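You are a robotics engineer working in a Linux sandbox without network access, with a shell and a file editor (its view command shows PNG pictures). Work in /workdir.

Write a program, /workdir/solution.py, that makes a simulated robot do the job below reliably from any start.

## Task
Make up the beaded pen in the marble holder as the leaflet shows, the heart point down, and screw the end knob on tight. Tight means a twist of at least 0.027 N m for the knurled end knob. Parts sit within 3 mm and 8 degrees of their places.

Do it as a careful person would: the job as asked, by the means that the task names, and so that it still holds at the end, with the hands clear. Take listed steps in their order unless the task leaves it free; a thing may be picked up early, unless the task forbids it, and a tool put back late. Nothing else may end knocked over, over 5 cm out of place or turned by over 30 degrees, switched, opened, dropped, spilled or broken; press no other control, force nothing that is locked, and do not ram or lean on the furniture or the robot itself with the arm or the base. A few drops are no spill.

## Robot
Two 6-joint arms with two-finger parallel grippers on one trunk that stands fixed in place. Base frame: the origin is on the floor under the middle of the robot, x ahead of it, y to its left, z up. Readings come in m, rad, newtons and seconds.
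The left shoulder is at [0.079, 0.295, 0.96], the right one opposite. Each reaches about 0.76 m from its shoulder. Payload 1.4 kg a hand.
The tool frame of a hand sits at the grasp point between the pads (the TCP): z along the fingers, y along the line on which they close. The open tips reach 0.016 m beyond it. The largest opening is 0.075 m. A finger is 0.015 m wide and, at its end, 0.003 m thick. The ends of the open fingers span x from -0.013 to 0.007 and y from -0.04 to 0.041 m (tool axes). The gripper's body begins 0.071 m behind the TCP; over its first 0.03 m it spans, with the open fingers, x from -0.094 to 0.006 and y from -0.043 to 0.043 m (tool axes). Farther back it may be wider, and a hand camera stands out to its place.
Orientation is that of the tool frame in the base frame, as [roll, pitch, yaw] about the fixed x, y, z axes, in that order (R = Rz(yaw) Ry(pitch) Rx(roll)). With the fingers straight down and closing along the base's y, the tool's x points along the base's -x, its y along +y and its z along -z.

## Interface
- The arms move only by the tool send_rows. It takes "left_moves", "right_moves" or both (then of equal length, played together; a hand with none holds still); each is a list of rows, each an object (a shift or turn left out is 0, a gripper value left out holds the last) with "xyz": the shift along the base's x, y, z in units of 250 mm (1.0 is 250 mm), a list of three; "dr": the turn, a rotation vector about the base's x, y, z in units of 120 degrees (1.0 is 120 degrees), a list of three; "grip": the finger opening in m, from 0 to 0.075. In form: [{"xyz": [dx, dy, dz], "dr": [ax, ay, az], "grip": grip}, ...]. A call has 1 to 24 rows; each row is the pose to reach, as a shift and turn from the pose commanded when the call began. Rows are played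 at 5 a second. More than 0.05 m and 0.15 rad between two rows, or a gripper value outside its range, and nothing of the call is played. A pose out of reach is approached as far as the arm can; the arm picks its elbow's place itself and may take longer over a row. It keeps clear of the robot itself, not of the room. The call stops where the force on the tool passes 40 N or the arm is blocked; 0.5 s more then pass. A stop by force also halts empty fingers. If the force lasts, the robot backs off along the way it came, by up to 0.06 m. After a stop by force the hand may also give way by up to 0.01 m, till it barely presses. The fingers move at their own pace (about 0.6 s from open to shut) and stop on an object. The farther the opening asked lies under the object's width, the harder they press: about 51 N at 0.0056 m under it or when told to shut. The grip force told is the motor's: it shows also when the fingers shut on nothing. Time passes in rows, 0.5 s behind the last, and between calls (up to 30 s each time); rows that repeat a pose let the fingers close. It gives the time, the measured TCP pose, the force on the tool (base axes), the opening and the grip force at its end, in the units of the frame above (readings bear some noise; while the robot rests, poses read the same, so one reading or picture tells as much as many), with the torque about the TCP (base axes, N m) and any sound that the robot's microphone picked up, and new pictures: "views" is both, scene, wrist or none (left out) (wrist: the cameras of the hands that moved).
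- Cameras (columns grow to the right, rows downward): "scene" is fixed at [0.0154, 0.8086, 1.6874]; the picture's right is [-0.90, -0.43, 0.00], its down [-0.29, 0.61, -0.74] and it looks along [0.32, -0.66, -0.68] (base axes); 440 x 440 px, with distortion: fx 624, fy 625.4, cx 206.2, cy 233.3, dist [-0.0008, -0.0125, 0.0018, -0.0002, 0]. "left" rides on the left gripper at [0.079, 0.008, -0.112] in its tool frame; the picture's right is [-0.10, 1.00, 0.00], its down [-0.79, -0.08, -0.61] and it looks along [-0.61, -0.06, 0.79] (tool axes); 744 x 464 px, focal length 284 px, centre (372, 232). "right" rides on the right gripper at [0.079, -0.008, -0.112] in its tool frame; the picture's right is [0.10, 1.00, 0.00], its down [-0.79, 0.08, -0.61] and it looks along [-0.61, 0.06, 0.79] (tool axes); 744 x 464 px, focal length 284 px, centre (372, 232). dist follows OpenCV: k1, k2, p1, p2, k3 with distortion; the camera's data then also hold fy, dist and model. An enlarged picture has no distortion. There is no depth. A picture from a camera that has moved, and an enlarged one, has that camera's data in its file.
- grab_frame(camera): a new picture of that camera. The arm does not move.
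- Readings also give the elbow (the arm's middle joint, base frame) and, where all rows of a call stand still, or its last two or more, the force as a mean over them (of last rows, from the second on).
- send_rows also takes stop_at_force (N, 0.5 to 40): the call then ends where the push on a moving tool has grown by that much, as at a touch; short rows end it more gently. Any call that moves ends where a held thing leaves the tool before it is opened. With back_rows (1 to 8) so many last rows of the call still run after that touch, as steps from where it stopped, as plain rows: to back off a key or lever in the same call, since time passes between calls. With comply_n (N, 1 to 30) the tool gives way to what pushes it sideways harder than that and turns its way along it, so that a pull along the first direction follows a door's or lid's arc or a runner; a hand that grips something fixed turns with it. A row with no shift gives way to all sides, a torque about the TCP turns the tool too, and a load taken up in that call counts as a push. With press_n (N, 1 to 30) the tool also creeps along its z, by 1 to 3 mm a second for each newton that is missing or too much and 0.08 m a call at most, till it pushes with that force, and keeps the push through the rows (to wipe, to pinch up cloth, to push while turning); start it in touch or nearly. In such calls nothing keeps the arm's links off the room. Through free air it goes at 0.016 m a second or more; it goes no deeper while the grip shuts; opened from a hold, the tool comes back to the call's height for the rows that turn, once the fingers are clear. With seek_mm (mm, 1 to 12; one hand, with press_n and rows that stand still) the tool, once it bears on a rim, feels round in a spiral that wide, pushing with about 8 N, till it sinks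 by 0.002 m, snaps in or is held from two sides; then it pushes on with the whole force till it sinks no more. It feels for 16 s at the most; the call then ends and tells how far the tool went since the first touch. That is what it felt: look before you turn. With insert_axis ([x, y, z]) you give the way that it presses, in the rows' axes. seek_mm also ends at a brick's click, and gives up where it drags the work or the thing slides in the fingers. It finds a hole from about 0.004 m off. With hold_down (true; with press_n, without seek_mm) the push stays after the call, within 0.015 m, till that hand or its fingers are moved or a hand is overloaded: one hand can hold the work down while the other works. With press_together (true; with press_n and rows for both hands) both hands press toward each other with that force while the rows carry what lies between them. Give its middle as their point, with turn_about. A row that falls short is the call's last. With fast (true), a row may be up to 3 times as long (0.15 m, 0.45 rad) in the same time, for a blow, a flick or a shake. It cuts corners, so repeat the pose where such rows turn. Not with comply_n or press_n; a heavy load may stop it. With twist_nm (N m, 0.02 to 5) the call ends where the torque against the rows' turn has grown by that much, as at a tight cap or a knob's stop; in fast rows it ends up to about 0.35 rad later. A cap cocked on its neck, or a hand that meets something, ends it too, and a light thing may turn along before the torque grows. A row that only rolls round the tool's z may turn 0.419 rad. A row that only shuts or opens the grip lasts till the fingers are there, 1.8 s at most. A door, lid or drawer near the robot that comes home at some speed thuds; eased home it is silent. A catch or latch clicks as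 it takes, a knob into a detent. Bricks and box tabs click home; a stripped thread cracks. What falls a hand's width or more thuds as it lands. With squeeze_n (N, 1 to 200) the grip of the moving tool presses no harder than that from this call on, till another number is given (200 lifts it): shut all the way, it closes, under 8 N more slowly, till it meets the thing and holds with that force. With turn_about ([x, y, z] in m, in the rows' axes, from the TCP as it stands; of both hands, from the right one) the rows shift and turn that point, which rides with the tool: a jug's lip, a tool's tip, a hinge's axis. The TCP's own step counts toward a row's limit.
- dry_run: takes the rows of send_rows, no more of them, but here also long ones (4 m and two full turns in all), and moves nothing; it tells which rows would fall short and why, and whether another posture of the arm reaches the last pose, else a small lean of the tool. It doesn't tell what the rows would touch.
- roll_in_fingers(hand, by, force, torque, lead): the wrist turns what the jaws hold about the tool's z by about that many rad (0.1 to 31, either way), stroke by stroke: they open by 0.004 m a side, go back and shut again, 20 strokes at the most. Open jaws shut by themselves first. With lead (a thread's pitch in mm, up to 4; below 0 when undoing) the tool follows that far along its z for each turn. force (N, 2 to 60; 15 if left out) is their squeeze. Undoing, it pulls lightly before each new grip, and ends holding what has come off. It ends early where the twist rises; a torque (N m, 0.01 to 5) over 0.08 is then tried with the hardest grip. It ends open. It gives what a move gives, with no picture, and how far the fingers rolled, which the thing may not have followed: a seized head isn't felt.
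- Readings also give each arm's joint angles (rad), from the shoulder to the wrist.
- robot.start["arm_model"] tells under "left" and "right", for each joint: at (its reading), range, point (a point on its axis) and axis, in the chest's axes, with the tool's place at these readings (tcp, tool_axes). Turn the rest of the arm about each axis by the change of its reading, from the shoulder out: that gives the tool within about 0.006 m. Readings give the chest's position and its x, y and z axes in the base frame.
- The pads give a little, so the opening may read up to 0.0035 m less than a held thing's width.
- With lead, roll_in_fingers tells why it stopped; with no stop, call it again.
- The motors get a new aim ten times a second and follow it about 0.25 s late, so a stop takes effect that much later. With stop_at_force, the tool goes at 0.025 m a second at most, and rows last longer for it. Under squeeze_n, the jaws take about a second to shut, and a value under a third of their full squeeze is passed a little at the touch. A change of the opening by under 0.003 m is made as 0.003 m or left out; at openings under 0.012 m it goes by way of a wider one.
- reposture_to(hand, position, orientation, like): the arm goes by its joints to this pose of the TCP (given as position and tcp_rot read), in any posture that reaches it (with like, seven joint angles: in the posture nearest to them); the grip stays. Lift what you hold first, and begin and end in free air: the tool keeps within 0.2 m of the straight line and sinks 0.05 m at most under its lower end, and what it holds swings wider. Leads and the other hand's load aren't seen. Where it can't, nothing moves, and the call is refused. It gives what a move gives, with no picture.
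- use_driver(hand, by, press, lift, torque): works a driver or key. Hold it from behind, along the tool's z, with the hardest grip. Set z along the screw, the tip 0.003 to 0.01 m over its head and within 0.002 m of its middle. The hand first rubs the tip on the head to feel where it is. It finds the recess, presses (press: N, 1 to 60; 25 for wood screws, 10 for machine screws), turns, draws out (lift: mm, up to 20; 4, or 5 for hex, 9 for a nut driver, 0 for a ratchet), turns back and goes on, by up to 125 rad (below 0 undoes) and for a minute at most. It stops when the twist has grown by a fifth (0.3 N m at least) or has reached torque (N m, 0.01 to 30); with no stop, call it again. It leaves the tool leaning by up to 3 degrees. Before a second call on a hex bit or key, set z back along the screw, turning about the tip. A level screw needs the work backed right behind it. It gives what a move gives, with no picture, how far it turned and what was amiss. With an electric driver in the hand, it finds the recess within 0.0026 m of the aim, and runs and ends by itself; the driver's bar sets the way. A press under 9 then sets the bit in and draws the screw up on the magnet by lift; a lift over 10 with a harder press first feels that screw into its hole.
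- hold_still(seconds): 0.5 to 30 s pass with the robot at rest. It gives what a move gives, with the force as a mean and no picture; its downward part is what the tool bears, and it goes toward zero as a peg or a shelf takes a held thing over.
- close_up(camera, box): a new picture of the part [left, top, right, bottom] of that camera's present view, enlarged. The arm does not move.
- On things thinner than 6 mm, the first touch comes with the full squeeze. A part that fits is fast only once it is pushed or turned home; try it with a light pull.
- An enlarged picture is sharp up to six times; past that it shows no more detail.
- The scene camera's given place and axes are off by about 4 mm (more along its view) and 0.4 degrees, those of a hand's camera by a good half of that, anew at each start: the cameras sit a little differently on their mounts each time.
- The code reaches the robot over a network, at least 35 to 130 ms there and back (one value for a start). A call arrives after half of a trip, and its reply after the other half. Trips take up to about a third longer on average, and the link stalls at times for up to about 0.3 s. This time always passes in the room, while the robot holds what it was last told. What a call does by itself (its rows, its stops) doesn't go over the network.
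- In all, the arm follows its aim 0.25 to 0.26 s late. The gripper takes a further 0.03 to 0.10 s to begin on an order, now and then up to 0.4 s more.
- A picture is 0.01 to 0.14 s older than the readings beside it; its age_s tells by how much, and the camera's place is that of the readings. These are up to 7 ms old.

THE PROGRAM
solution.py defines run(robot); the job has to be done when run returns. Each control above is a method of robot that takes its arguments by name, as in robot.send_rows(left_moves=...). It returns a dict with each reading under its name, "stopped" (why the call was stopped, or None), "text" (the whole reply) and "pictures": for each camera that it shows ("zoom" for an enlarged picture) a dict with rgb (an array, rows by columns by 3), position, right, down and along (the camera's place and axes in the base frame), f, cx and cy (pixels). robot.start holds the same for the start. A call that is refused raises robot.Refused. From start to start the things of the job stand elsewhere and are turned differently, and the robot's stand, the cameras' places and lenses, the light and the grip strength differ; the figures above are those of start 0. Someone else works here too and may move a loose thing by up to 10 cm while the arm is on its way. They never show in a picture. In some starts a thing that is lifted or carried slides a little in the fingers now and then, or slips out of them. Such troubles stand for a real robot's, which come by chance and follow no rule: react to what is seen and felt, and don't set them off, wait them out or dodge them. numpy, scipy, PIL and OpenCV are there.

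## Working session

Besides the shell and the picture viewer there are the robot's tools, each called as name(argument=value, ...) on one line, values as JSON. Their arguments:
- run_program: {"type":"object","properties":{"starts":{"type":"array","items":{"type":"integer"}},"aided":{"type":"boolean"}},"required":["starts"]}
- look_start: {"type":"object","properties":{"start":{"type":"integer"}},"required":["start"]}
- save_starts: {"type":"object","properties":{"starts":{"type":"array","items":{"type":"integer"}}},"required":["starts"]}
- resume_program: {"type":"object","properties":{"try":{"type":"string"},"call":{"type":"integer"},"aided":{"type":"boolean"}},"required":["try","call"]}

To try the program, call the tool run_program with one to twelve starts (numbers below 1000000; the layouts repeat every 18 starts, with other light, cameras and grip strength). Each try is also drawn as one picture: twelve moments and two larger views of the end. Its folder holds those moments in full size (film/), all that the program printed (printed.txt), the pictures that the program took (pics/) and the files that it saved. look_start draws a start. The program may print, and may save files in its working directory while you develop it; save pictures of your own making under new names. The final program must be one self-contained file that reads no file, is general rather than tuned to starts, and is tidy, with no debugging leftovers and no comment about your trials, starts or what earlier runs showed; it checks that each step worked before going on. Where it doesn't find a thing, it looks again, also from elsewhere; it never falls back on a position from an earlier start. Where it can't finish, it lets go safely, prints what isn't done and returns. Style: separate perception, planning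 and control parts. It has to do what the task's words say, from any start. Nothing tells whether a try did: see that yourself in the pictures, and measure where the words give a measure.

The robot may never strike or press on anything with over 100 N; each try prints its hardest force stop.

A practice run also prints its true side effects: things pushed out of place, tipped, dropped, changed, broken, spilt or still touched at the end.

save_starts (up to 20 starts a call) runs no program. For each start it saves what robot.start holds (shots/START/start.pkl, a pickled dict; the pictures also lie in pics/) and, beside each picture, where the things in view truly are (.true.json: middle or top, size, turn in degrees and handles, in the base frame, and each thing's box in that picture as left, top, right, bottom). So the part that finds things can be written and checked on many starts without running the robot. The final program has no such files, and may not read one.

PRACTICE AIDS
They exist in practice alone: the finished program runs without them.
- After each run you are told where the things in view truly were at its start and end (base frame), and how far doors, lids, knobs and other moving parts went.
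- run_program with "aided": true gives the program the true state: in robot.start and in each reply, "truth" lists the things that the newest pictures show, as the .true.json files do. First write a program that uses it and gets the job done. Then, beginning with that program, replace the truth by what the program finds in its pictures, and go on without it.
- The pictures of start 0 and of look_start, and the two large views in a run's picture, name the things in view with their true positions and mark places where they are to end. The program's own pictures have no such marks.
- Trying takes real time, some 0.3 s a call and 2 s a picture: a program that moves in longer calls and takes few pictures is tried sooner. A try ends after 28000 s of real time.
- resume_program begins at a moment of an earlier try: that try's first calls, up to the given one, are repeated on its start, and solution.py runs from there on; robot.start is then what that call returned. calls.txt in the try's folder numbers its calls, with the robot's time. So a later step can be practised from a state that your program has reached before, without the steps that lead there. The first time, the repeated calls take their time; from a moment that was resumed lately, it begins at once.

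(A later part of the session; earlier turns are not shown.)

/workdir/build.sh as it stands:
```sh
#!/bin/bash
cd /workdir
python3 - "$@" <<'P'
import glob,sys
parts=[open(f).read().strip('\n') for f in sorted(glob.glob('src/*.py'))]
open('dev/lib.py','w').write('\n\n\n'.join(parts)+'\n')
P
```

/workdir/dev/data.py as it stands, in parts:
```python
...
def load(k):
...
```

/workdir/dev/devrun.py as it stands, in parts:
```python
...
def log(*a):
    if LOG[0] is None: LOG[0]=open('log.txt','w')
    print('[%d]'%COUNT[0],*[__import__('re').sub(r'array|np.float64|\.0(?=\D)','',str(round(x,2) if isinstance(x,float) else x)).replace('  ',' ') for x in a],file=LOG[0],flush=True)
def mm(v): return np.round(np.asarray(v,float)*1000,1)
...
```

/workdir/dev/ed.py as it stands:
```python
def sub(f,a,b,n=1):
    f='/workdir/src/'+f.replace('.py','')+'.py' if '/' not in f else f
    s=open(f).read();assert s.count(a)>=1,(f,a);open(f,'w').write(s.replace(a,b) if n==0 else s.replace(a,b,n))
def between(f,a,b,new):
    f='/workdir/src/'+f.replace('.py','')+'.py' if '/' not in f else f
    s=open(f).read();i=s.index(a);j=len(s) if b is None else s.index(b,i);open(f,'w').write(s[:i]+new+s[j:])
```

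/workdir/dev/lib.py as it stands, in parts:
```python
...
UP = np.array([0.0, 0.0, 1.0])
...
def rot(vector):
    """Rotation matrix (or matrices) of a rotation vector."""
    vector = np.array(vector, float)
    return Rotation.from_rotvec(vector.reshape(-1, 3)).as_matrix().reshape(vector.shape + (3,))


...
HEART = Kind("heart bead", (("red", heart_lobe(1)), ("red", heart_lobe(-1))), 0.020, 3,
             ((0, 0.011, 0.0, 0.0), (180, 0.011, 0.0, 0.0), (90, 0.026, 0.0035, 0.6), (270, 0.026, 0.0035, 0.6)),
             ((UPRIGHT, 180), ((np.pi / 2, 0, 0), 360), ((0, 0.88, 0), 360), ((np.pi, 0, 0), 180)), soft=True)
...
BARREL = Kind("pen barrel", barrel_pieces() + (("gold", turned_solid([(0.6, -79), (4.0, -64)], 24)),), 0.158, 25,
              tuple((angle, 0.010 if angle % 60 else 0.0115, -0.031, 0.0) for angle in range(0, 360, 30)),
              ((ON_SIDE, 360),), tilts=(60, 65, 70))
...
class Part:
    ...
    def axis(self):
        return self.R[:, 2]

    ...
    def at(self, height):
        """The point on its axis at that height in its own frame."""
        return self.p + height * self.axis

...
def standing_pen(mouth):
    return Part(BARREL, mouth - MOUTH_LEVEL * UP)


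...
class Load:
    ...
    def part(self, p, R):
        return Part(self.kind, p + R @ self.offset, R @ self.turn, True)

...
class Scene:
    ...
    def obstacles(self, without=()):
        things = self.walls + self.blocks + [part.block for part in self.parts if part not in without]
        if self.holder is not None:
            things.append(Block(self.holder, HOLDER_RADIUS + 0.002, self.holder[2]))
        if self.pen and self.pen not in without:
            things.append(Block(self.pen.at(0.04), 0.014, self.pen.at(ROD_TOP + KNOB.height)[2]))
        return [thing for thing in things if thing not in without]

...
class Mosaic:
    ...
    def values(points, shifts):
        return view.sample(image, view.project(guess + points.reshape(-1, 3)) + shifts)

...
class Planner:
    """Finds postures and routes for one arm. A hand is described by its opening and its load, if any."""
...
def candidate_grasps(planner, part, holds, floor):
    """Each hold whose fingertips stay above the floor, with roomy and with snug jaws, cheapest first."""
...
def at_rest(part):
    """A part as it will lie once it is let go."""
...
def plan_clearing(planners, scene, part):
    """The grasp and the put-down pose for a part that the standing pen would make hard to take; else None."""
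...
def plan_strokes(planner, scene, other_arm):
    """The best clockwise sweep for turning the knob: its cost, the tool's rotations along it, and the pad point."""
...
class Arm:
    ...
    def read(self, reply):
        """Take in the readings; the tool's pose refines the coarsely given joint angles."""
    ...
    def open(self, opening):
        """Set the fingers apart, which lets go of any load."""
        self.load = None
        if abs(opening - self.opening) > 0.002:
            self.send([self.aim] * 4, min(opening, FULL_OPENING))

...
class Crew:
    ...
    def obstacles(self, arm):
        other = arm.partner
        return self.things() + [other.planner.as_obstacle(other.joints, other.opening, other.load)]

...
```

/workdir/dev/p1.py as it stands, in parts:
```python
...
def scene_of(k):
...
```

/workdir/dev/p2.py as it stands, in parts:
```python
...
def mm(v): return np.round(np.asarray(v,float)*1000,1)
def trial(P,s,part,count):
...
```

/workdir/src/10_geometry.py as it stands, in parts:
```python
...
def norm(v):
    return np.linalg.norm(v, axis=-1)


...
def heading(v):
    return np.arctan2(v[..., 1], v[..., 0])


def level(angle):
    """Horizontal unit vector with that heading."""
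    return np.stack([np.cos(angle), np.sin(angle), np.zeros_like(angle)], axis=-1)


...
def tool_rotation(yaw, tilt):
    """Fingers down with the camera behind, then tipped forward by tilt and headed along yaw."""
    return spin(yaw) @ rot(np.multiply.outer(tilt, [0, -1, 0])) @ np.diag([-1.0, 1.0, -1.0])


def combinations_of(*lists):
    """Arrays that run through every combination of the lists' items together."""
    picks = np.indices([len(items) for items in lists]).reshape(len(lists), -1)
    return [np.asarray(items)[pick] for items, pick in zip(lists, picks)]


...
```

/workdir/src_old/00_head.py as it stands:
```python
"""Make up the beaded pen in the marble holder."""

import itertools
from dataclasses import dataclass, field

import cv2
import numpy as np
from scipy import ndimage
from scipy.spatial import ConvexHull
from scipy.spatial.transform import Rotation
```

```bash
cd /workdir/dev; cat > e46.py <<'E'
from ed import *
between('45_grasp','''    yaws = np.arange(0, 360, 15 if kind.is_ball or standing''','def candidate_grasps(','''    any_way = kind.is_ball or standing
    yaws = np.arange(0, 360, 90 if kind in (HEART, BARREL) else 15)
    leans = (0, -10, 10) if kind.is_ball else (0,)
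    reach = 0.022 if kind is BARREL else 0.003
    middle = part.at(kind.grips[-1][2] if standing or kind is BARREL else 0.0)
    for yaw, tilt, lean in np.radians(combinations_of(yaws, (-15, 0, 10, 15, 20, 30, 40, 47), leans)).T:
        R = tool_rotation(heading(part.R[:, 1]) + yaw, tilt) @ rot([lean, 0, 0])
        width = np.ptp(part.points @ R[:, 1])
        askew = 0 if any_way else 1.5 * abs(np.sin(2 * yaw)) + 0.3 * abs(R[:, 1] @ part.axis)
        stays_inverted = part.axis[2] < -0.9 and (width < 0.02 or 0 <= tilt < np.radians(25))
        for aside in (0,) if any_way else (0, -1, 1):
            if width < 0.04:
                drawback = askew + 0.3 * abs(aside) + 2 * abs(lean) + 3 * stays_inverted
                yield np.eye(3), R, middle + aside * reach * np.cross(R[:, 1], UP), width, drawback


''')
E
PYTHONPATH=. python3 e46.py && cd .. && ./build.sh && cd dev && export OMP_NUM_THREADS=1 && python3 p3.py | grep "^\[" ; grep -B12 "holder is not where\|pen is not where" ../runs/04[0-4]*/log.txt | grep "socket\|SETBACK" | cut -c1-190 | tail -20; grep -h "scene table" ../runs/04[0-4]*/log.txt | awk '{print $6,$7}' | tr -d '[' | sort -n | uniq | awk 'NR%4==0' | tr '\n' ';'
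```

```text
['l yaw -82 tilt  0 lean  0 hold 89 w11.5 o24 gz12.0 c0.52', 'l yaw  67 tilt-24 lean  0 hold 65 w11.5 o24 gz0.7 c0.83']
['l yaw  -5 tilt 29 lean  0 hold119 w11.5 o18 gz40.3 c2.26', 'l yaw -96 tilt-24 lean  0 hold 65 w11.5 o24 gz0.7 c0.57']
['l yaw  36 tilt 46 lean  0 hold-42 w10.8 o17 gz12.0 c3.51', 'l yaw-144 tilt-30 lean  0 hold 59 w14.0 o26 gz12.0 c0.84']
../runs/042_start70/log.txt-[91]  socket [90, 91] (([533.6, 95. , 780.9]), ([-8.9, 1.2, 2.1]), (11)) [([0.499, 0.126, 0.762], 92)]
../runs/042_start70/log.txt-[95]  socket [94, 95] (([529.2, 85.6, 778.5]), ([-4.5, -9.4, -2.4]), (15)) [([0.499, 0.126, 0.762], 92)]
../runs/042_start70/log.txt:[95] SETBACK the holder is not where it stood
../runs/042_start81/log.txt-[55]  socket [53, 55] (([504.1, 70.3, 776.8]), ([-1.9, -1.7, 1.8]), (22)) [([0.509, 0.066, 0.762], 141)]
../runs/042_start81/log.txt-[86]  socket [85, 86] (([510.2, 80.2, 774.6]), ([ 6.2, 9.9, -2.2]), (10)) [([0.524, 0.129, 0.762], 141)]
../runs/042_start81/log.txt:[86] SETBACK the holder is not where it stood
../runs/042_start81/log.txt-[90] SETBACK the holder's socket does not show
../runs/042_start81/log.txt-[94] SETBACK the holder's socket does not show
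../runs/042_start81/log.txt-[97]  socket [96, 97] (([510.2, 80.1, 774.6]), ([ 6.1, 9.8, -2.2]), (10)) [([0.524, 0.129, 0.762], 141)]
../runs/042_start81/log.txt:[97] SETBACK the holder is not where it stood
../runs/042_start81/log.txt-[100]  socket [99, 100] (([523. , 70.4, 768.2]), ([18.9, 0.1, -8.6]), (15)) [([0.524, 0.129, 0.762], 141)]
../runs/042_start81/log.txt:[100] SETBACK the holder is not where it stood
../runs/042_start81/log.txt:[100] SETBACK the right camera has no view of the work: the holder is not where it stood
320. 160.;412. 262.;446. 194.;494. 100.;514. 144.;518. 100.;520. 102.;540. -20.;544. 94.;560. -24.;562. 132.;594. 72.;
```

```bash
cd /workdir/dev; cat > p4.py <<'E'
from p2 import *
seed=int(sys.argv[1])
for k in map(int,sys.argv[2:]):
  for rep in range(2):
    M,s=scene_of(k);P=[Planner(m) for m in M.values()];rng=np.random.default_rng(1000*seed+10*k+rep)
    h0=s.holder;s.holder=None
    for _ in range(300):
        h=h0+rng.uniform(.05,.1)*level(rng.uniform(0,6.3));pts=h+HOLDER;pts[:,2]=s.table+.002
        if h[0]>0.39 and h[1]<0.35 and min(b.gap(pts).min() for b in s.obstacles())>0.01: break
    else: continue
    s.holder=h;out=[];t0=time.time()
    for n,K in enumerate((BARREL,)+BEADS+(KNOB,)):
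        if n==0:
            for part in [p for p in s.parts if p.kind is not BARREL and norm((p.p-h)[:2])<.11]:
                way=plan_clearing(P,s,part)
                if way: s.parts.remove(part);m=at_rest(way[0].load.part(*way[1]));m.p=m.p+(s.table-m.foot)*UP;s.parts.append(m)
        part=[p for p in s.parts if p.kind is K][0];r=trial(P,s,part,max(n-1,0))
        if 'FAIL' in r[-1]: out.append('%s %s %s'%(K.name,mm(part.p[:2]).round(),r[-1]));s.parts=[p for p in s.parts if p is not part]
        if K is BARREL: s.pen=standing_pen(s.holder)
    st=[round(plan_strokes(p,s,o.parked_obstacle)[0],2) for p,o in (P,P[::-1])]
    print(k,mm(h0[:2]).round(),'->',mm(h[:2]).round(),'wall',[int(mm(w.gap(h+0.1*UP))) for w in s.walls],'strokes',st,'%.0fs'%(time.time()-t0),*['\n     '+x for x in out],flush=True)
E
export OMP_NUM_THREADS=1; (timeout 570 python3 p4.py 1 0 1 2 3 4 5 6 7 8 > /tmp/f1.txt 2>&1 &  timeout 570 python3 p4.py 1 9 10 11 12 13 14 15 16 17 > /tmp/f2.txt 2>&1; wait); cat /tmp/f1.txt /tmp/f2.txt | sed 's/np.float64//g' | cut -c1-150
```

```text
0 [408. 258.] -> [429. 328.] wall [230] strokes [(0.69), inf] 15s
0 [408. 258.] -> [424. 309.] wall [235] strokes [(0.69), inf] 16s
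1 [516. 100.] -> [463.  87.] wall [205] strokes [(0.84), (1.04)] 12s
1 [516. 100.] -> [457.  75.] wall [211] strokes [(0.85), (1.02)] 11s
2 [592.  72.] -> [578.  20.] wall [133] strokes [(1.14), (1.28)] 12s
2 [592.  72.] -> [544. 125.] wall [165] strokes [(0.91), (1.61)] 19s
3 [480.  98.] -> [541. 108.] wall [130] strokes [(0.96), (1.31)] 13s
3 [480.  98.] -> [530. 146.] wall [140] strokes [(0.93), (1.53)] 13s
4 [414. 162.] -> [433.  73.] wall [224, 277] strokes [(0.77), (0.96)] 20s
4 [414. 162.] -> [400. 256.] wall [257, 461] strokes [(0.69), (1.58)] 14s
5 [558. 132.] -> [623. 139.] wall [109] strokes [(1.16), inf] 8s
5 [558. 132.] -> [472. 127.] wall [251] strokes [(0.78), (1.15)] 17s 
     end knob [461. 133.] FAIL there is no way to take the end knob
6 [492. 100.] -> [537.  42.] wall [120, 109] strokes [(1.04), (1.15)] 15s
6 [492. 100.] -> [546.  49.] wall [112, 100] strokes [(1.04), (1.15)] 14s
7 [562. -24.] -> [552.  32.] wall [125] strokes [(1.04), (1.27)] 14s
7 [562. -24.] -> [549.  26.] wall [128] strokes [(1.04), (1.23)] 17s
8 [516. 182.] -> [439. 194.] wall [202] strokes [(0.69), (1.31)] 21s
8 [516. 182.] -> [474. 235.] wall [168] strokes [(0.69), (2.36)] 19s
9 [502.  74.] -> [441.  -1.] wall [257] strokes [(0.86), (0.86)] 46s 
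     green bead [441.   2.] FAIL there is no way to take the green bead
9 [502.  74.] -> [518. 158.] wall [100] strokes [(0.86), (1.54)] 13s
10 [322. 160.] -> [400. 149.] wall [221] strokes [(0.69), (1.15)] 29s
10 [322. 160.] -> [394. 147.] wall [226] strokes [(0.69), (1.13)] 30s
11 [542. -22.] -> [518.  25.] wall [150] strokes [(0.99), (1.05)] 12s
11 [542. -22.] -> [556.  47.] wall [116] strokes [(1.04), (1.25)] 11s
12 [444. 194.] -> [392. 156.] wall [298] strokes [(0.69), (1.09)] 8s
12 [444. 194.] -> [419. 144.] wall [273] strokes [(0.69), (1.15)] 12s
13 [516. 146.] -> [489. 201.] wall [140] strokes [(0.77), (1.67)] 18s
13 [516. 146.] -> [459. 110.] wall [168] strokes [(0.77), (1.12)] 23s
14 [408. 196.] -> [398. 252.] wall [260, 227] strokes [(0.69), (1.55)] 52s
14 [408. 196.] -> [399. 251.] wall [259, 226] strokes [(0.69), (1.55)] 45s
15 [564. 210.] -> [576. 304.] wall [98] strokes [(0.96), inf] 15s
15 [564. 210.] -> [589. 302.] wall [85] strokes [(1.04), inf] 16s
16 [542.  94.] -> [484. 105.] wall [180] strokes [(0.79), (1.15)] 16s
16 [542.  94.] -> [564. 178.] wall [105] strokes [(0.95), inf] 12s 
     gold spacer [561. 162.] FAIL there is no way to take the gold spacer
```

```bash
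cd /workdir; for d in runs/044_*; do echo $d $(grep -c SETBACK $d/log.txt) $(grep stroke $d/log.txt | tail -5 | sed "s/.*stroke //; s/{[^}]*}//; s/yaw //; s/(.marbl., //; s/, 0.762), (.pen b., /,/; s/, 0.82[0-9]), (.knurl., /,/; s/False/F/; s/True/T/" | tr -d ' ' | tr '\n' ' '); done; grep -h SETBACK runs/044_*/log.txt | sed 's/^\[[0-9]*\] //' | sort | uniq -c; grep -B8 -A3 "not to be seen" runs/044_start76/log.txt | cut -c1-220; head -3 runs/044_start76/log.txt | cut -c1-100;  grep "scene table" runs/044_start76/log.txt | cut -c1-300
```

```text
runs/044_start72 1 9F-55.6[-4,-8,43,0.91)] 16T35.8[-4,-11,40,0.91)] 16T37.1[-4,-10,41,0.91)] 22T37.4[-5,-10,41,0.91)] 9F44.1[-5,-9,42,0.91)]
runs/044_start76 1 9F-70.0[-180,-6,-29,0.91)] 9F-70.2[-180,-5,-28,0.91)] 16T22.5[-180,-6,-29,0.91)] 16T23.3[-180,-6,-29,0.91)] 22T23.0[180,-6,-29,0.91)]
runs/044_start78 0 9F-74.5[176,-70,-34,0.91)] 9F-74.1[176,-70,-34,0.91)] 16T21.5[176,-69,-33,0.91)] 16T18.4[176,-68,-32,0.91)] 22T15.9[176,-70,-34,0.91)]
runs/044_start80 0 16T30.6[93,-34,-16,0.91)] 16T27.5[93,-34,-15,0.91)] 22T29.3[93,-34,-16,0.91)] 9F35.2[93,-33,-15,0.91)] 9F35.2[93,-29,-11,0.91)]
runs/044_start85 1 16T25.9[-93,-39,23,0.91)] 16T24.4[-93,-40,22,0.91)] 22T19.6[-93,-40,22,0.91)] 9F31.3[-93,-39,23,0.91)] 9F31.4[-93,-38,25,0.91)]
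runs/044_start86 3 16T22.7[113,-72,93,0.91)] 16T20.9[113,-73,92,0.91)] 22T20.0[113,-74,91,0.91)] 9F33.3[113,-72,93,0.91)] 9F33.0[113,-72,93,0.91)]
runs/044_start88 11
runs/044_start89 1 16T17.0[-7,106,-76,0.91)] 16T17.5[-7,106,-76,0.91)] 22T16.6[-7,107,-75,0.91)] 9F23.3[-7,107,-75,0.91)] 9F23.4[-7,108,-74,0.91)]
runs/044_start91 9
runs/044_start92 0 9F-73.0[9,-56,113,0.91)] 9F-72.9[9,-58,111,0.91)] 16T24.1[9,-57,112,0.91)] 16T19.3[9,-57,112,0.91)] 22T16.0[7,-59,109,0.91)]
runs/044_start95 0 9F-68.2[-148,-34,37,0.91)] 16T9.2[-149,-33,38,0.91)] 16T23.5[-149,-33,38,0.91)] 22T23.5[-149,-33,38,0.91)] 9F31.4[-149,-33,39,0.91)]
runs/044_start97 0 9F-21.8[-70,-76,-87,0.91)] 9F-21.8[-70,-75,-86,0.91)] 16T75.8[-70,-73,-83,0.91)] 16T76.5[-70,-73,-83,0.91)] 22T76.1[-70,-72,-83,0.91)]
      1 SETBACK the gold spacer does not show between the fingers
      1 SETBACK the gold spacer is not to be seen
      1 SETBACK the gold spacer is not where it lay
      2 SETBACK the heart bead is not where it lay
      2 SETBACK the left arm did not get through: stopped in row 2 (left hand): the held thing left the tool; the commanded pose is now the measured one
      1 SETBACK the purple bead is not where it lay
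      2 SETBACK the right arm did not get through: stopped in row 2 (right hand): the held thing left the tool; the commanded pose is now the measured one
      2 SETBACK the right arm finds no way back
      7 SETBACK the right arm finds no way to its work
      8 SETBACK there is no way to take the heart bead
[237]  landing miss 0.8 wrist [-2.9 -2.6]
[238]  dip 18.2 went 17.7 [ 0. 33.1 -0.3 -1.5 0.  1.9]
[242]  load [241, 242] off [-0.3 0.3 8. ] heart bead [420.4 164.3 906.8] ax[1.8 1.2] yaw50 T-off [ 8.4 2.3 -1.2] yaw 49 tilt 3 F0.75 [0.89, 1] 2 [-2. -0.1 0.9]
[242]  pen [239, 240] pen barrel [417.9 162.9 826.5] ax[1.8 1.4] yaw0 T-off [ 6.9 2.9 -0.5] yaw 0 tilt 2 [0.79, 0.98]
[242]  => across, along [ 0.5 -8.7]
[247]  pen [246, 247] pen barrel [418.5 162.5 825.4] ax[2.2 2. ] yaw0 T-off [ 7.5 2.5 -1.6] yaw 0 tilt 2 [0.6, 0.72]
[247]  height heart bead 41.5 expected 41.0 [0.65, 0.96]
[248] ---- step 4 real 482s cpu 69s
[248] SETBACK the gold spacer is not to be seen
[283] scene table 735.0 holder [418. 162. 779.] pen True walls 2 blocks 9 [('gre', 512, 6, 742), ('hea', 454, -342, 757), ('hea', 454, -318, 757), ('end', 514, -156, 747), ('end', 556, 4, 742), ('end', 160, -94, 757)]
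[288]  pen [285, 288] pen barrel [419.1 162.7 823.2] ax[1.3 1.7] yaw0 T-off [ 8.1 2.7 -3.8] yaw 0 tilt 2 [0.68, 0.67]
[288] ---- step 4 real 550s cpu 78s
[24] mount left [(([ 2.2, 0.3, -1.4]), 0.98), (([ 2.2, 0.5, -1.6]), 0.78), (([ 2. , 0.1, -0.8]), 0.7
[48] mount right [(([1.2, 0.8, 1.3]), 0.99), (([1.2, 0.8, 1.3]), 0.66), (([1.2, 0.9, 1.3]), 0.82), (
[50] calib 0.20
[50] scene table 735.0 holder [418. 162. 779.] pen False walls 2 blocks 11 [('pen', 572, 152, 757), ('pen', 454, -330, 757), ('pur', 468, -16, 742), ('gre', 512, 6, 742), ('hea', 390, -190, 752), ('hea', 454, -342, 757), ('end', 556, 4, 742), ('end', 466, -122, 747), ('end', 574, -204, 737), ('end',
[283] scene table 735.0 holder [418. 162. 779.] pen True walls 2 blocks 9 [('gre', 512, 6, 742), ('hea', 454, -342, 757), ('hea', 454, -318, 757), ('end', 514, -156, 747), ('end', 556, 4, 742), ('end', 160, -94, 757)]
```

```bash
cd /workdir; cat src/00_head.py; cat src/32_survey.py
```

```text
"""Make up the beaded pen in the marble holder.

The hand cameras first calibrate both arms and map the table. Then one hand fetches each part while the
other hand's camera watches from the side, so that the part can be lined up with the socket or the rod.
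"""

import contextlib
import copy
import functools
import itertools
from dataclasses import dataclass, field, replace

import cv2
import numpy as np
from scipy import ndimage
from scipy.linalg import block_diag
from scipy.sparse.csgraph import dijkstra
from scipy.spatial import ConvexHull
from scipy.spatial.distance import cdist
from scipy.spatial.transform import Rotation


class Setback(Exception):
    """A step did not work out; a fresh look at the table may mend it."""
# =============================================================================
# Perception: what stands where on the table
# =============================================================================

CELL = 0.002
GRID = np.stack(np.meshgrid(np.arange(0.16, 0.80, CELL), np.arange(-0.46, 0.56, CELL), indexing="ij"), -1)
TABLE_HEIGHTS = np.arange(0.70, 0.785, 0.007)


def cell_of(points):
    """Index of the grid's cell at each place."""
    cells = np.round((points[..., :2] - GRID[0, 0]) / CELL).astype(int).clip(0, np.array(GRID.shape[:2]) - 1)
    return cells[..., 0], cells[..., 1]


def uncovered(view, solids=()):
    """Mask of the picture without what the hands, their loads and the given point sets cover."""
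    mask = np.ones(view.size[::-1], np.uint8)
    hands = [p + piece @ R.T for p, R, opening in view.hands for piece in hand_pieces(opening)]
    loads = [(part.points[:, None] + box_points(0.012, 0.012, -0.006, 0.006)).reshape(-1, 3) for part in view.loads]
    for points in hands + loads + list(solids):
        points = points[view.depth(points) > 0.005]
        if len(points) > 2:
            corners = np.round(view.project(points)).clip(-4000, 4000).astype(np.int32)
            cv2.fillConvexPoly(mask, cv2.convexHull(corners), 0)
    return cv2.erode(mask, np.ones((7, 7))).astype(np.float32)


def overhead(view, image, z):
    """An image of the view, laid out on the grid as if all it shows lay at height z."""
    to_world = np.column_stack([[0, CELL, 0], [CELL, 0, 0], np.r_[GRID[0, 0], z] - view.place])
    lens = np.array([[view.f, 0, view.centre[0] - 0.5], [0, view.f, view.centre[1] - 0.5], [0, 0, 1]])
    return cv2.warpPerspective(image, lens @ view.axes.T @ to_world, GRID.shape[1::-1],
                               flags=cv2.INTER_LINEAR | cv2.WARP_INVERSE_MAP)


class Mosaic:
    """Many views laid over each other on a level plane: only what lies at its height comes out sharp."""

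    def __init__(self, views, solids=()):
        self.views = views
        self.masks = [uncovered(view, solids) * (view.ray(np.dstack(np.indices(view.size[::-1])[::-1]))[..., 2] < -0.1)
                      for view in views]

    def layers(self, images, z):
        for view, image, mask in zip(self.views, images, self.masks):
            yield overhead(view, image, z), overhead(view, mask, z)

    def mean(self, images, z):
        total, count = 0.0, 0.5
        for values, weights in self.layers(images, z):
            total, count = total + values * weights, count + weights
        return total / count

    def median(self, images, z):
        """Not a number where fewer than two views see the place."""
        stack = np.sort([np.where(weights > 0.9, values, np.inf) for values, weights in self.layers(images, z)], 0)
        count = np.isfinite(stack).sum(0)
        return np.where(count > 1, np.take_along_axis(stack, np.maximum(count - 1, 0)[None] // 2, 0)[0], np.nan)

    def colour(self, name, z):
        return self.mean([likeness(view, name) for view in self.views], z)


def blur(image, metres):
    return cv2.GaussianBlur(image, None, metres / CELL)


def peaks(responses, heights, least, apart=0.012):
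    """Places where a stack of grid images has its local maxima, strongest first, as (strength, point)."""
    responses = np.array(responses)
    best = responses.max(0)
    cells = np.argwhere((best == ndimage.maximum_filter(best, int(2 * apart / CELL))) & (best > least))
    found = [(float(best[i, j]), np.r_[GRID[i, j], heights[responses[:, i, j].argmax()]]) for i, j in cells]
    return sorted(found, key=lambda peak: -peak[0])


def balance_white(mosaic):
    """Take the table, which fills most of what lies under the hands, as grey."""
    for model in {view.model for view in mosaic.views}:
        samples = []
        for view, mask in zip(mosaic.views, mosaic.masks):
            if view.model is model:
                rows, columns = np.nonzero(mask[::8, ::8])
                places = view.at_height(8 * np.column_stack([columns, rows]), TABLE_HEIGHTS.mean())
                central = (np.abs(places[:, 0] - 0.47) < 0.11) & (np.abs(places[:, 1] - 0.05) < 0.25)
                samples.append(chroma(cv2.blur(view.rgb, (5, 5))[::8, ::8][rows, columns][central]))
        samples = np.vstack(samples)
        model.white = np.median(samples, 0)
        for radius in (0.12, 0.06, 0.04):
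            model.white = np.median(samples[norm(samples - model.white) < radius], 0)
    for view in mosaic.views:
        view.update()


def find_blobs(mosaic, colour, heights, least=0.07):
    """Bead-sized spots of a colour."""
    layers = [mosaic.colour(colour, z) for z in heights]
    return peaks([blur(layer, 0.004) - blur(layer, 0.011) for layer in layers], heights, least)


def find_sockets(mosaic, heights):
    """Small dark spots in the middle of an even, pale disc."""
    images = [np.log(view.rgb.mean(2, dtype=np.float32) + 10) for view in mosaic.views]
    images = [image - np.median(image) for image in images]
    radii = CELL * norm(np.dstack(np.indices((31, 31))) - 15.0)
    ring = ((radii > 0.011) & (radii < 0.030)).astype(np.float32)
    ring /= ring.sum()
    responses = []
    for z in heights:
        layer = mosaic.mean(images, z)
        around = cv2.filter2D(layer, -1, ring)
        uneven = np.sqrt(np.maximum(cv2.filter2D(layer ** 2, -1, ring) - around ** 2, 0))
        responses.append(around - blur(layer, 0.002) - 2 * uneven + 0.5 * np.minimum(around, 0))
    return peaks(responses, heights, 0.05, apart=0.04)


def find_pink_bars(mosaic, heights):
    """Places and headings of pink bars as long as the barrel's body, most likely first."""
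    angles = np.radians(np.arange(0, 180, 10))
    offsets = CELL * (np.dstack(np.indices((51, 51))) - 25.0)
    best, turned = [], []
    for z in heights:
        layer, responses = mosaic.colour("pink", z), []
        for angle in angles:
            along, across = (np.abs(offsets @ level(a)[:2]) for a in (angle, angle + np.pi / 2))
            bar = (along < 0.035) & (across < 0.005)
            around = (along < 0.048) & (across < 0.016) & ~((along < 0.036) & (across < 0.008))
            responses.append(cv2.filter2D(layer, -1, (bar / bar.sum() - 1.5 * around / around.sum()).astype(np.float32)))
        best.append(np.max(responses, 0))
        turned.append(angles[np.argmax(responses, 0)])
    return [(strength, point, turned[np.argmin(np.abs(heights - point[2]))][cell_of(point)])
            for strength, point in peaks(best, heights, 0.12, apart=0.04)]


def find_leaflets(cloud):
    """The leaning planes on which most of the high features lie."""
    points = cloud[(cloud[:, 2] > TABLE_HEIGHTS[-1]) & (norm(cloud[:, :2]) < 1.1)]
    random, walls = np.random.default_rng(0), []
    while len(points) >= 25 and len(walls) < 3:
        a, b, c = points[random.integers(len(points), size=(3, 1500))]
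        normals = unit(np.cross(b - a, c - a))
        normals *= -np.sign(np.sum(normals[:, :2] * a[:, :2], 1, keepdims=True))
        near = np.abs(points @ normals.T - np.sum(normals * a, 1)) < 0.003
        votes = near.sum(0) * (normals[:, 2] > 0.15) * (normals[:, 2] < 0.6)
        if votes.max() < 25:
            break
        inliers = points[near[:, votes.argmax()]]
        middle = inliers.mean(0)
        normal = np.linalg.svd(inliers - middle, full_matrices=False)[2][2]
        normal *= np.sign(normal[2])
        along = unit(np.cross(normal, UP))
        low, high = np.percentile((inliers - middle) @ along, [1, 99])
        if high - low > 0.08 and np.ptp(inliers[:, 2]) > 0.05:
            walls.append(Wall(middle + (low + high) / 2 * along, normal, (high - low) / 2 + 0.05))
        points = points[np.abs((points - middle) @ normal) > 0.012]
    return walls


def patches(mask, least_area):
    """A mask for each connected patch of a mask."""
    labels, count = ndimage.label(mask)
    sizes = np.bincount(labels.ravel())[1:] * CELL ** 2
    return [labels == k + 1 for k in range(count) if sizes[k] > least_area]


def footprint(points):
    """The smallest rectangle round level points: middle, heading of its long side, and size."""
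    middle, size, angle = cv2.minAreaRect((points[:, :2] * 1000).astype(np.float32))
    return np.array(middle) / 1000, np.radians(angle + 90 * (size[1] > size[0])), np.sort(size)[::-1] / 1000


def without_specks(mask, metres):
    cells = int(metres / CELL) | 1
    return cv2.morphologyEx(mask.astype(np.uint8), cv2.MORPH_OPEN,
                            cv2.getStructuringElement(cv2.MORPH_ELLIPSE, (cells, cells))) > 0


def map_table(mosaic, table, walls):
    """Mask of the bare table on the grid, and blocks for the wooden and the tall things on it."""
    tints = np.array([chroma(cv2.blur(view.rgb, (3, 3))) - view.model.white for view in mosaic.views], np.float32)
    brightness = [view.rgb.max(2).astype(np.float32) for view in mosaic.views]

    def tint_at(z):
        """The two chroma layers, and where they are seen and show the table's grey."""
        layers = [mosaic.median(np.ascontiguousarray(tints[..., k]), z) for k in (0, 1)]
        smooth = [blur(np.nan_to_num(layer), 0.002) for layer in layers]
        return *smooth, np.isfinite(layers[0]), (np.hypot(*smooth) < 0.055) & (mosaic.median(brightness, z) < 235)

    warm, yellow, seen, grey = tint_at(table + 0.005)
    cells = np.dstack([GRID, np.full(GRID.shape[:2], table)])
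    before_walls = np.all([seen] + [wall.gap(cells) > 0 for wall in walls], 0)
    bare = without_specks(before_walls & grey, 0.010)
    labels, _ = ndimage.label(bare)
    bare = labels == np.bincount(labels[bare]).argmax()
    on_table = np.zeros(bare.shape, np.uint8)
    cv2.fillConvexPoly(on_table, cv2.convexHull(np.argwhere(bare)[:, ::-1].astype(np.int32)), 1)
    on_table = (cv2.erode(on_table, np.ones((5, 5))) > 0) & before_walls
    wood = on_table & (yellow > 0.2) & (warm > 0.1)
    blocks = []
    for patch in patches(without_specks(wood, 0.006), 0.0006):
        blocks += wooden_blocks(mosaic.views, GRID[patch], table)
    pale = on_table & ~bare & ~ndimage.binary_dilation(wood, iterations=3)
    pale &= ~without_specks(tint_at(table + 0.022)[3], 0.010)       # less the table that its height hides
    for patch in patches(without_specks(pale, 0.040), 0.003):
        rim = ndimage.binary_dilation(patch, iterations=10) & ~ndimage.binary_dilation(patch, iterations=5)
        if np.mean(on_table[rim] | ~before_walls[rim]) < 0.75:      # floor that shows beyond the table's edge
            continue
        blocks += pale_blocks(mosaic, GRID[patch], table)
    return bare, blocks


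def pale_blocks(mosaic, points, table):
    """The pieces of the tape dispenser if the patch has its size and its blade, else a block as high as all of it."""
    middle, yaw, size = footprint(points)
    if np.abs(size - DISPENSER_SIDE).max() < 0.014:
        pink = ndimage.maximum_filter(mosaic.colour("pink", table + 0.024), 7)
        turns = spin(yaw + np.arange(4) * np.pi / 2)
        blades = [np.mean(pink[cell_of(middle + (DISPENSER_BLADE @ R.T)[:, :2])]) for R in turns]
        if max(blades) > 0.1 + 2 * sorted(blades)[-2]:
            R = turns[np.argmax(blades)]
            return [Block(middle + (corners @ R.T)[:, :2], margin, table + top) for corners, margin, top in DISPENSER]
    return [Block(middle + (box_points(*size, 0, 0)[:4] @ spin(yaw).T)[:, :2], 0.009, table + DISPENSER_HEIGHT)]


def wooden_blocks(views, points, table):
    """The bead board with its pegs if the patch has that shape, else a block as high as the pen rest."""
    middle, yaw, size = footprint(points)
    if size[1] > 0.08:
        fit = fit_outline((("wood", BOARD),), views[::2], np.r_[middle, table], spin(yaw),
                          spread_about(np.eye(3), [0.01, 0.01, 0.002], [0.002, 0.002, 0.05]), slack=0.002)
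        if fit.support > 0.4:
            slab, pegs = (fit.p + shape @ fit.R.T for shape in (BOARD[4:], BOARD_PEGS))
            return [Block(slab, 0.0, slab[:, 2].mean())] + [Block(peg, 0.0025, peg[2]) for peg in pegs]
    corners = box_points(*size, 0, 0)[:4] @ spin(yaw).T
    return [Block(middle + corners[:, :2], 0.0, table + REST_HEIGHT)]


def clear_of(walls, found, by):
    return [item for item in found if all(wall.gap(item[1]) > by for wall in walls)]


def guess_table_height(mosaic, walls):
    """From where the coloured beads come out sharp; some may lie on the board."""
    feet = []
    for kind in (PURPLE, GREEN, HEART):
        blobs = clear_of(walls, find_blobs(mosaic, kind.colour, TABLE_HEIGHTS + kind.height / 2), 0.0)
        feet += [point[2] - kind.height / 2 for _, point in blobs[:1]]
    return float(np.median(feet)) if feet else float(TABLE_HEIGHTS.mean())


def find_holder(mosaic, table, walls, with_pen):
    """The socket's mouth, found by the pink barrel that stands in it or else as a dark spot; and whether the pen is in."""
    if with_pen:
        posts = clear_of(walls, find_blobs(mosaic, "pink", table + HOLDER_HEIGHT + np.array([0.015, 0.03]), 0.25), 0.03)
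        if posts:
            return np.r_[posts[0][1][:2], table + HOLDER_HEIGHT], True
    sockets = clear_of(walls, find_sockets(mosaic, table + HOLDER_HEIGHT + np.arange(-0.012, 0.009, 0.004)), 0.035)
    if not sockets:
        raise Setback("the marble holder is not to be seen")
    return sockets[0][1], False


def sight_parts(mosaic, scene):
    """Where the loose parts seem to lie, the likeliest of each colour first."""
    heights = scene.table + np.arange(0.002, 0.024, 0.005)
    tall = [block for block in scene.blocks if block.top > scene.table + REST_HEIGHT + 0.01]

    def on_table(found):
        return [item for item in clear_of(scene.walls, found, 0.0) if norm((item[1] - scene.holder)[:2]) > HOLDER_RADIUS]

    parts = []
    if not scene.pen:
        bars = on_table(find_pink_bars(mosaic, heights[1::3]))
        bars.sort(key=lambda bar: 0.4 * any(block.aside(bar[1]) < 0.01 for block in tall) - bar[0])
        parts += [Part(BARREL, point, spin(yaw) @ rot(ON_SIDE)) for _, point, yaw in bars[:2]]
    for kind, most in ((PURPLE, 2), (GREEN, 2), (HEART, 2), (KNOB, 6)):
        blobs = on_table(find_blobs(mosaic, kind.colour, heights, 0.12))[:most]
        parts += [Part(kind, point) for strength, point in blobs if strength > 0.45 * blobs[0][0]]
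    return parts


def read_scene(views, walls, table=None, with_pen=False):
    """What the survey pictures show. The table's height is worked out unless it is given."""
    mosaic = Mosaic(views)
    if table is None:
        balance_white(mosaic)
    holder, with_pen = find_holder(mosaic, table or guess_table_height(mosaic, walls), walls, with_pen)
    scene = Scene(table or holder[2] - HOLDER_HEIGHT, walls, holder=holder)
    solids = [holder + HOLDER]
    if with_pen:
        scene.pen = standing_pen(holder)
        solids.append(holder + turned_solid([(16, 0), (16, 140)]))
    mosaic = Mosaic(views, solids)
    scene.bare, scene.blocks = map_table(mosaic, scene.table, walls)
    scene.parts = sight_parts(mosaic, scene)
    return scene
```

```bash
cd /workdir; ./build.sh; cat build.sh; awk 'length>120{c++} length>125{print FILENAME": "FNR": "length} END{print c" lines over 120"}' dev/lib.py; python3 - <<'E'
import ast,re,collections
src=open('dev/lib.py').read();t=ast.parse(src)
names=collections.Counter(re.findall(r'[A-Za-z_][A-Za-z_0-9]*',src))
defs=set()
for n in ast.walk(t):
    if isinstance(n,(ast.FunctionDef,ast.ClassDef)): defs.add(n.name)
    if isinstance(n,ast.Name) and isinstance(n.ctx,ast.Store): defs.add(n.id)
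    if isinstance(n,ast.Attribute) and isinstance(n.ctx,ast.Store): defs.add(n.attr)
    if isinstance(n,ast.alias): defs.add((n.asname or n.name).split('.')[-1])
    if isinstance(n,ast.arg): defs.add(n.arg)
print([d for d in defs if names[d]<2])
for f in ast.walk(t):
    if isinstance(f,ast.FunctionDef):
        st={n.id for n in ast.walk(f) if isinstance(n,ast.Name) and isinstance(n.ctx,ast.Store)}|{a.arg for a in f.args.args}
        ld={n.id for n in ast.walk(f) if isinstance(n,ast.Name) and isinstance(n.ctx,ast.Load)}
        if st-ld-{'_','self'}: print(f.name,st-ld-{'_','self'})
E
grep -n "open(\|pickle\|import os\|print(" dev/lib.py; sed -n 80,149p src/10_geometry.py
```

```text
#!/bin/bash
cd /workdir
python3 - "$@" <<'P'
import glob,sys
parts=[open(f).read().strip('\n') for f in sorted(glob.glob('src/*.py'))]
open('dev/lib.py','w').write('\n\n\n'.join(parts)+'\n')
P
dev/lib.py: 786: 126
18 lines over 120
[]
1058:def footprint(points):
1106:    middle, yaw, size = footprint(points)
1119:    middle, yaw, size = footprint(points)
2065:    def open(self, opening):
2164:                arm.open(arm.opening + 0.010)
2174:                arm.open(FULL_OPENING)
2288:        arm.open(self.OPENING)
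2294:        self.arm.open(self.OPENING)
2366:                print("The pen is made up and its knob is tight.")
2369:                print("Setback:", setback)
2380:                print("Setback:", setback)
2382:        print("Not done:", "; ".join(missing + ["the knob is not tight"] * (not self.tight)) or "the hands are not clear")
2474:        arm.open(grasp.opening)
2514:        arm.open(arm.load.width + 0.010)
2545:        worker.open(worker.load.width + 0.02)

def combinations_of(*lists):
    """Arrays that run through every combination of the lists' items together."""
    picks = np.indices([len(items) for items in lists]).reshape(len(lists), -1)
    return [np.asarray(items)[pick] for items, pick in zip(lists, picks)]


def nearest_point(origins, directions, guess):
    """The point that lies closest to all the given rays; the guess settles what they leave open."""
    across = np.eye(3) - directions[:, :, None] * directions[:, None, :]
    return guess + np.linalg.solve(across.sum(0) + 0.003 * np.eye(3), np.einsum("nij,nj->i", across, origins - guess))


class Chain:
    """Kinematics of one arm; every method takes a batch of joint vectors."""

    def __init__(self, start, side):
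        model = start["arm_model"][side]
        origin, axes = np.array(start["chest position"]), np.array(start["chest axes"])
        self.rest = np.array(model["at"])[MOVING_JOINTS]
        self.limits = np.array(model["range"])[MOVING_JOINTS]
        self.points = np.array(model["point"])[MOVING_JOINTS] @ axes + origin
        self.axes = unit(np.array(model["axis"])[MOVING_JOINTS] @ axes)
        self.tcp = np.array(model["tcp"]) @ axes + origin
        self.tool = rot(rotvec((np.array(model["tool_axes"]) @ axes).T))
        self.cross = np.cross(np.eye(3), self.axes[:, None, :])

    def forward(self, q):
        """TCP, tool rotation, joint points and joint axes."""
        turn = (np.asarray(q) - self.rest)[..., None, None]
        turns = np.eye(3) + np.sin(turn) * self.cross + (1 - np.cos(turn)) * (self.cross @ self.cross)
        R = np.broadcast_to(np.eye(3), turn.shape[:-3] + (3, 3))
        shift = np.zeros(turn.shape[:-3] + (3,))
        points, axes = [], []
        for j in range(6):
            points.append(R @ self.points[j] + shift)
            axes.append(R @ self.axes[j])
            R = R @ turns[..., j, :, :]
            shift = points[-1] - R @ self.points[j]
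        return R @ self.tcp + shift, R @ self.tool, np.stack(points, -2), np.stack(axes, -2)

    def pose(self, q):
        return self.forward(q)[:2]

    def jacobian(self, q):
        """TCP, tool rotation, and how the joints shift and turn the tool."""
        p, R, points, axes = self.forward(q)
        columns = np.concatenate([np.cross(axes, p[..., None, :] - points), axes], -1)
        return p, R, np.swapaxes(columns, -1, -2)

    def inverse(self, p, R, seed=None):
        """Joints for tool poses with the elbow up, and whether each pose is reached."""
        p = np.asarray(p, float)
        if seed is None:
            seed = np.zeros(p.shape[:-1] + (6,)) + [0.0, 0.5, 1.5, 0.7, np.pi / 2, 0.0]
            swing = heading(p - self.points[0]) - heading(self.points[3] - self.points[0])
            seed[..., 0] = self.rest[0] + swing * self.axes[0, 2]
        shape = p.shape[:-1]
        q = np.array(np.broadcast_to(seed, shape + (6,))).reshape(-1, 6)
        p, R = p.reshape(-1, 3), np.broadcast_to(R, shape + (3, 3)).reshape(-1, 3, 3)
        busy, misses = np.arange(len(p)), np.full(len(p), np.inf)
        for attempt in range(30):
            at, turned, jacobian = self.jacobian(q[busy])
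            error = np.hstack([p[busy] - at, 0.3 * rotvec(R[busy] @ np.swapaxes(turned, 1, 2))])
            gaining = (norm(error) > 1e-6) & ((norm(error) < 0.95 * misses[busy]) | (attempt < 8))
            misses[busy] = norm(error)
            busy, error, jacobian = busy[gaining], error[gaining], jacobian[gaining] * np.repeat([1, 0.3], 3)[:, None]
            if not len(busy):
                break
            transposed = np.swapaxes(jacobian, 1, 2)
```

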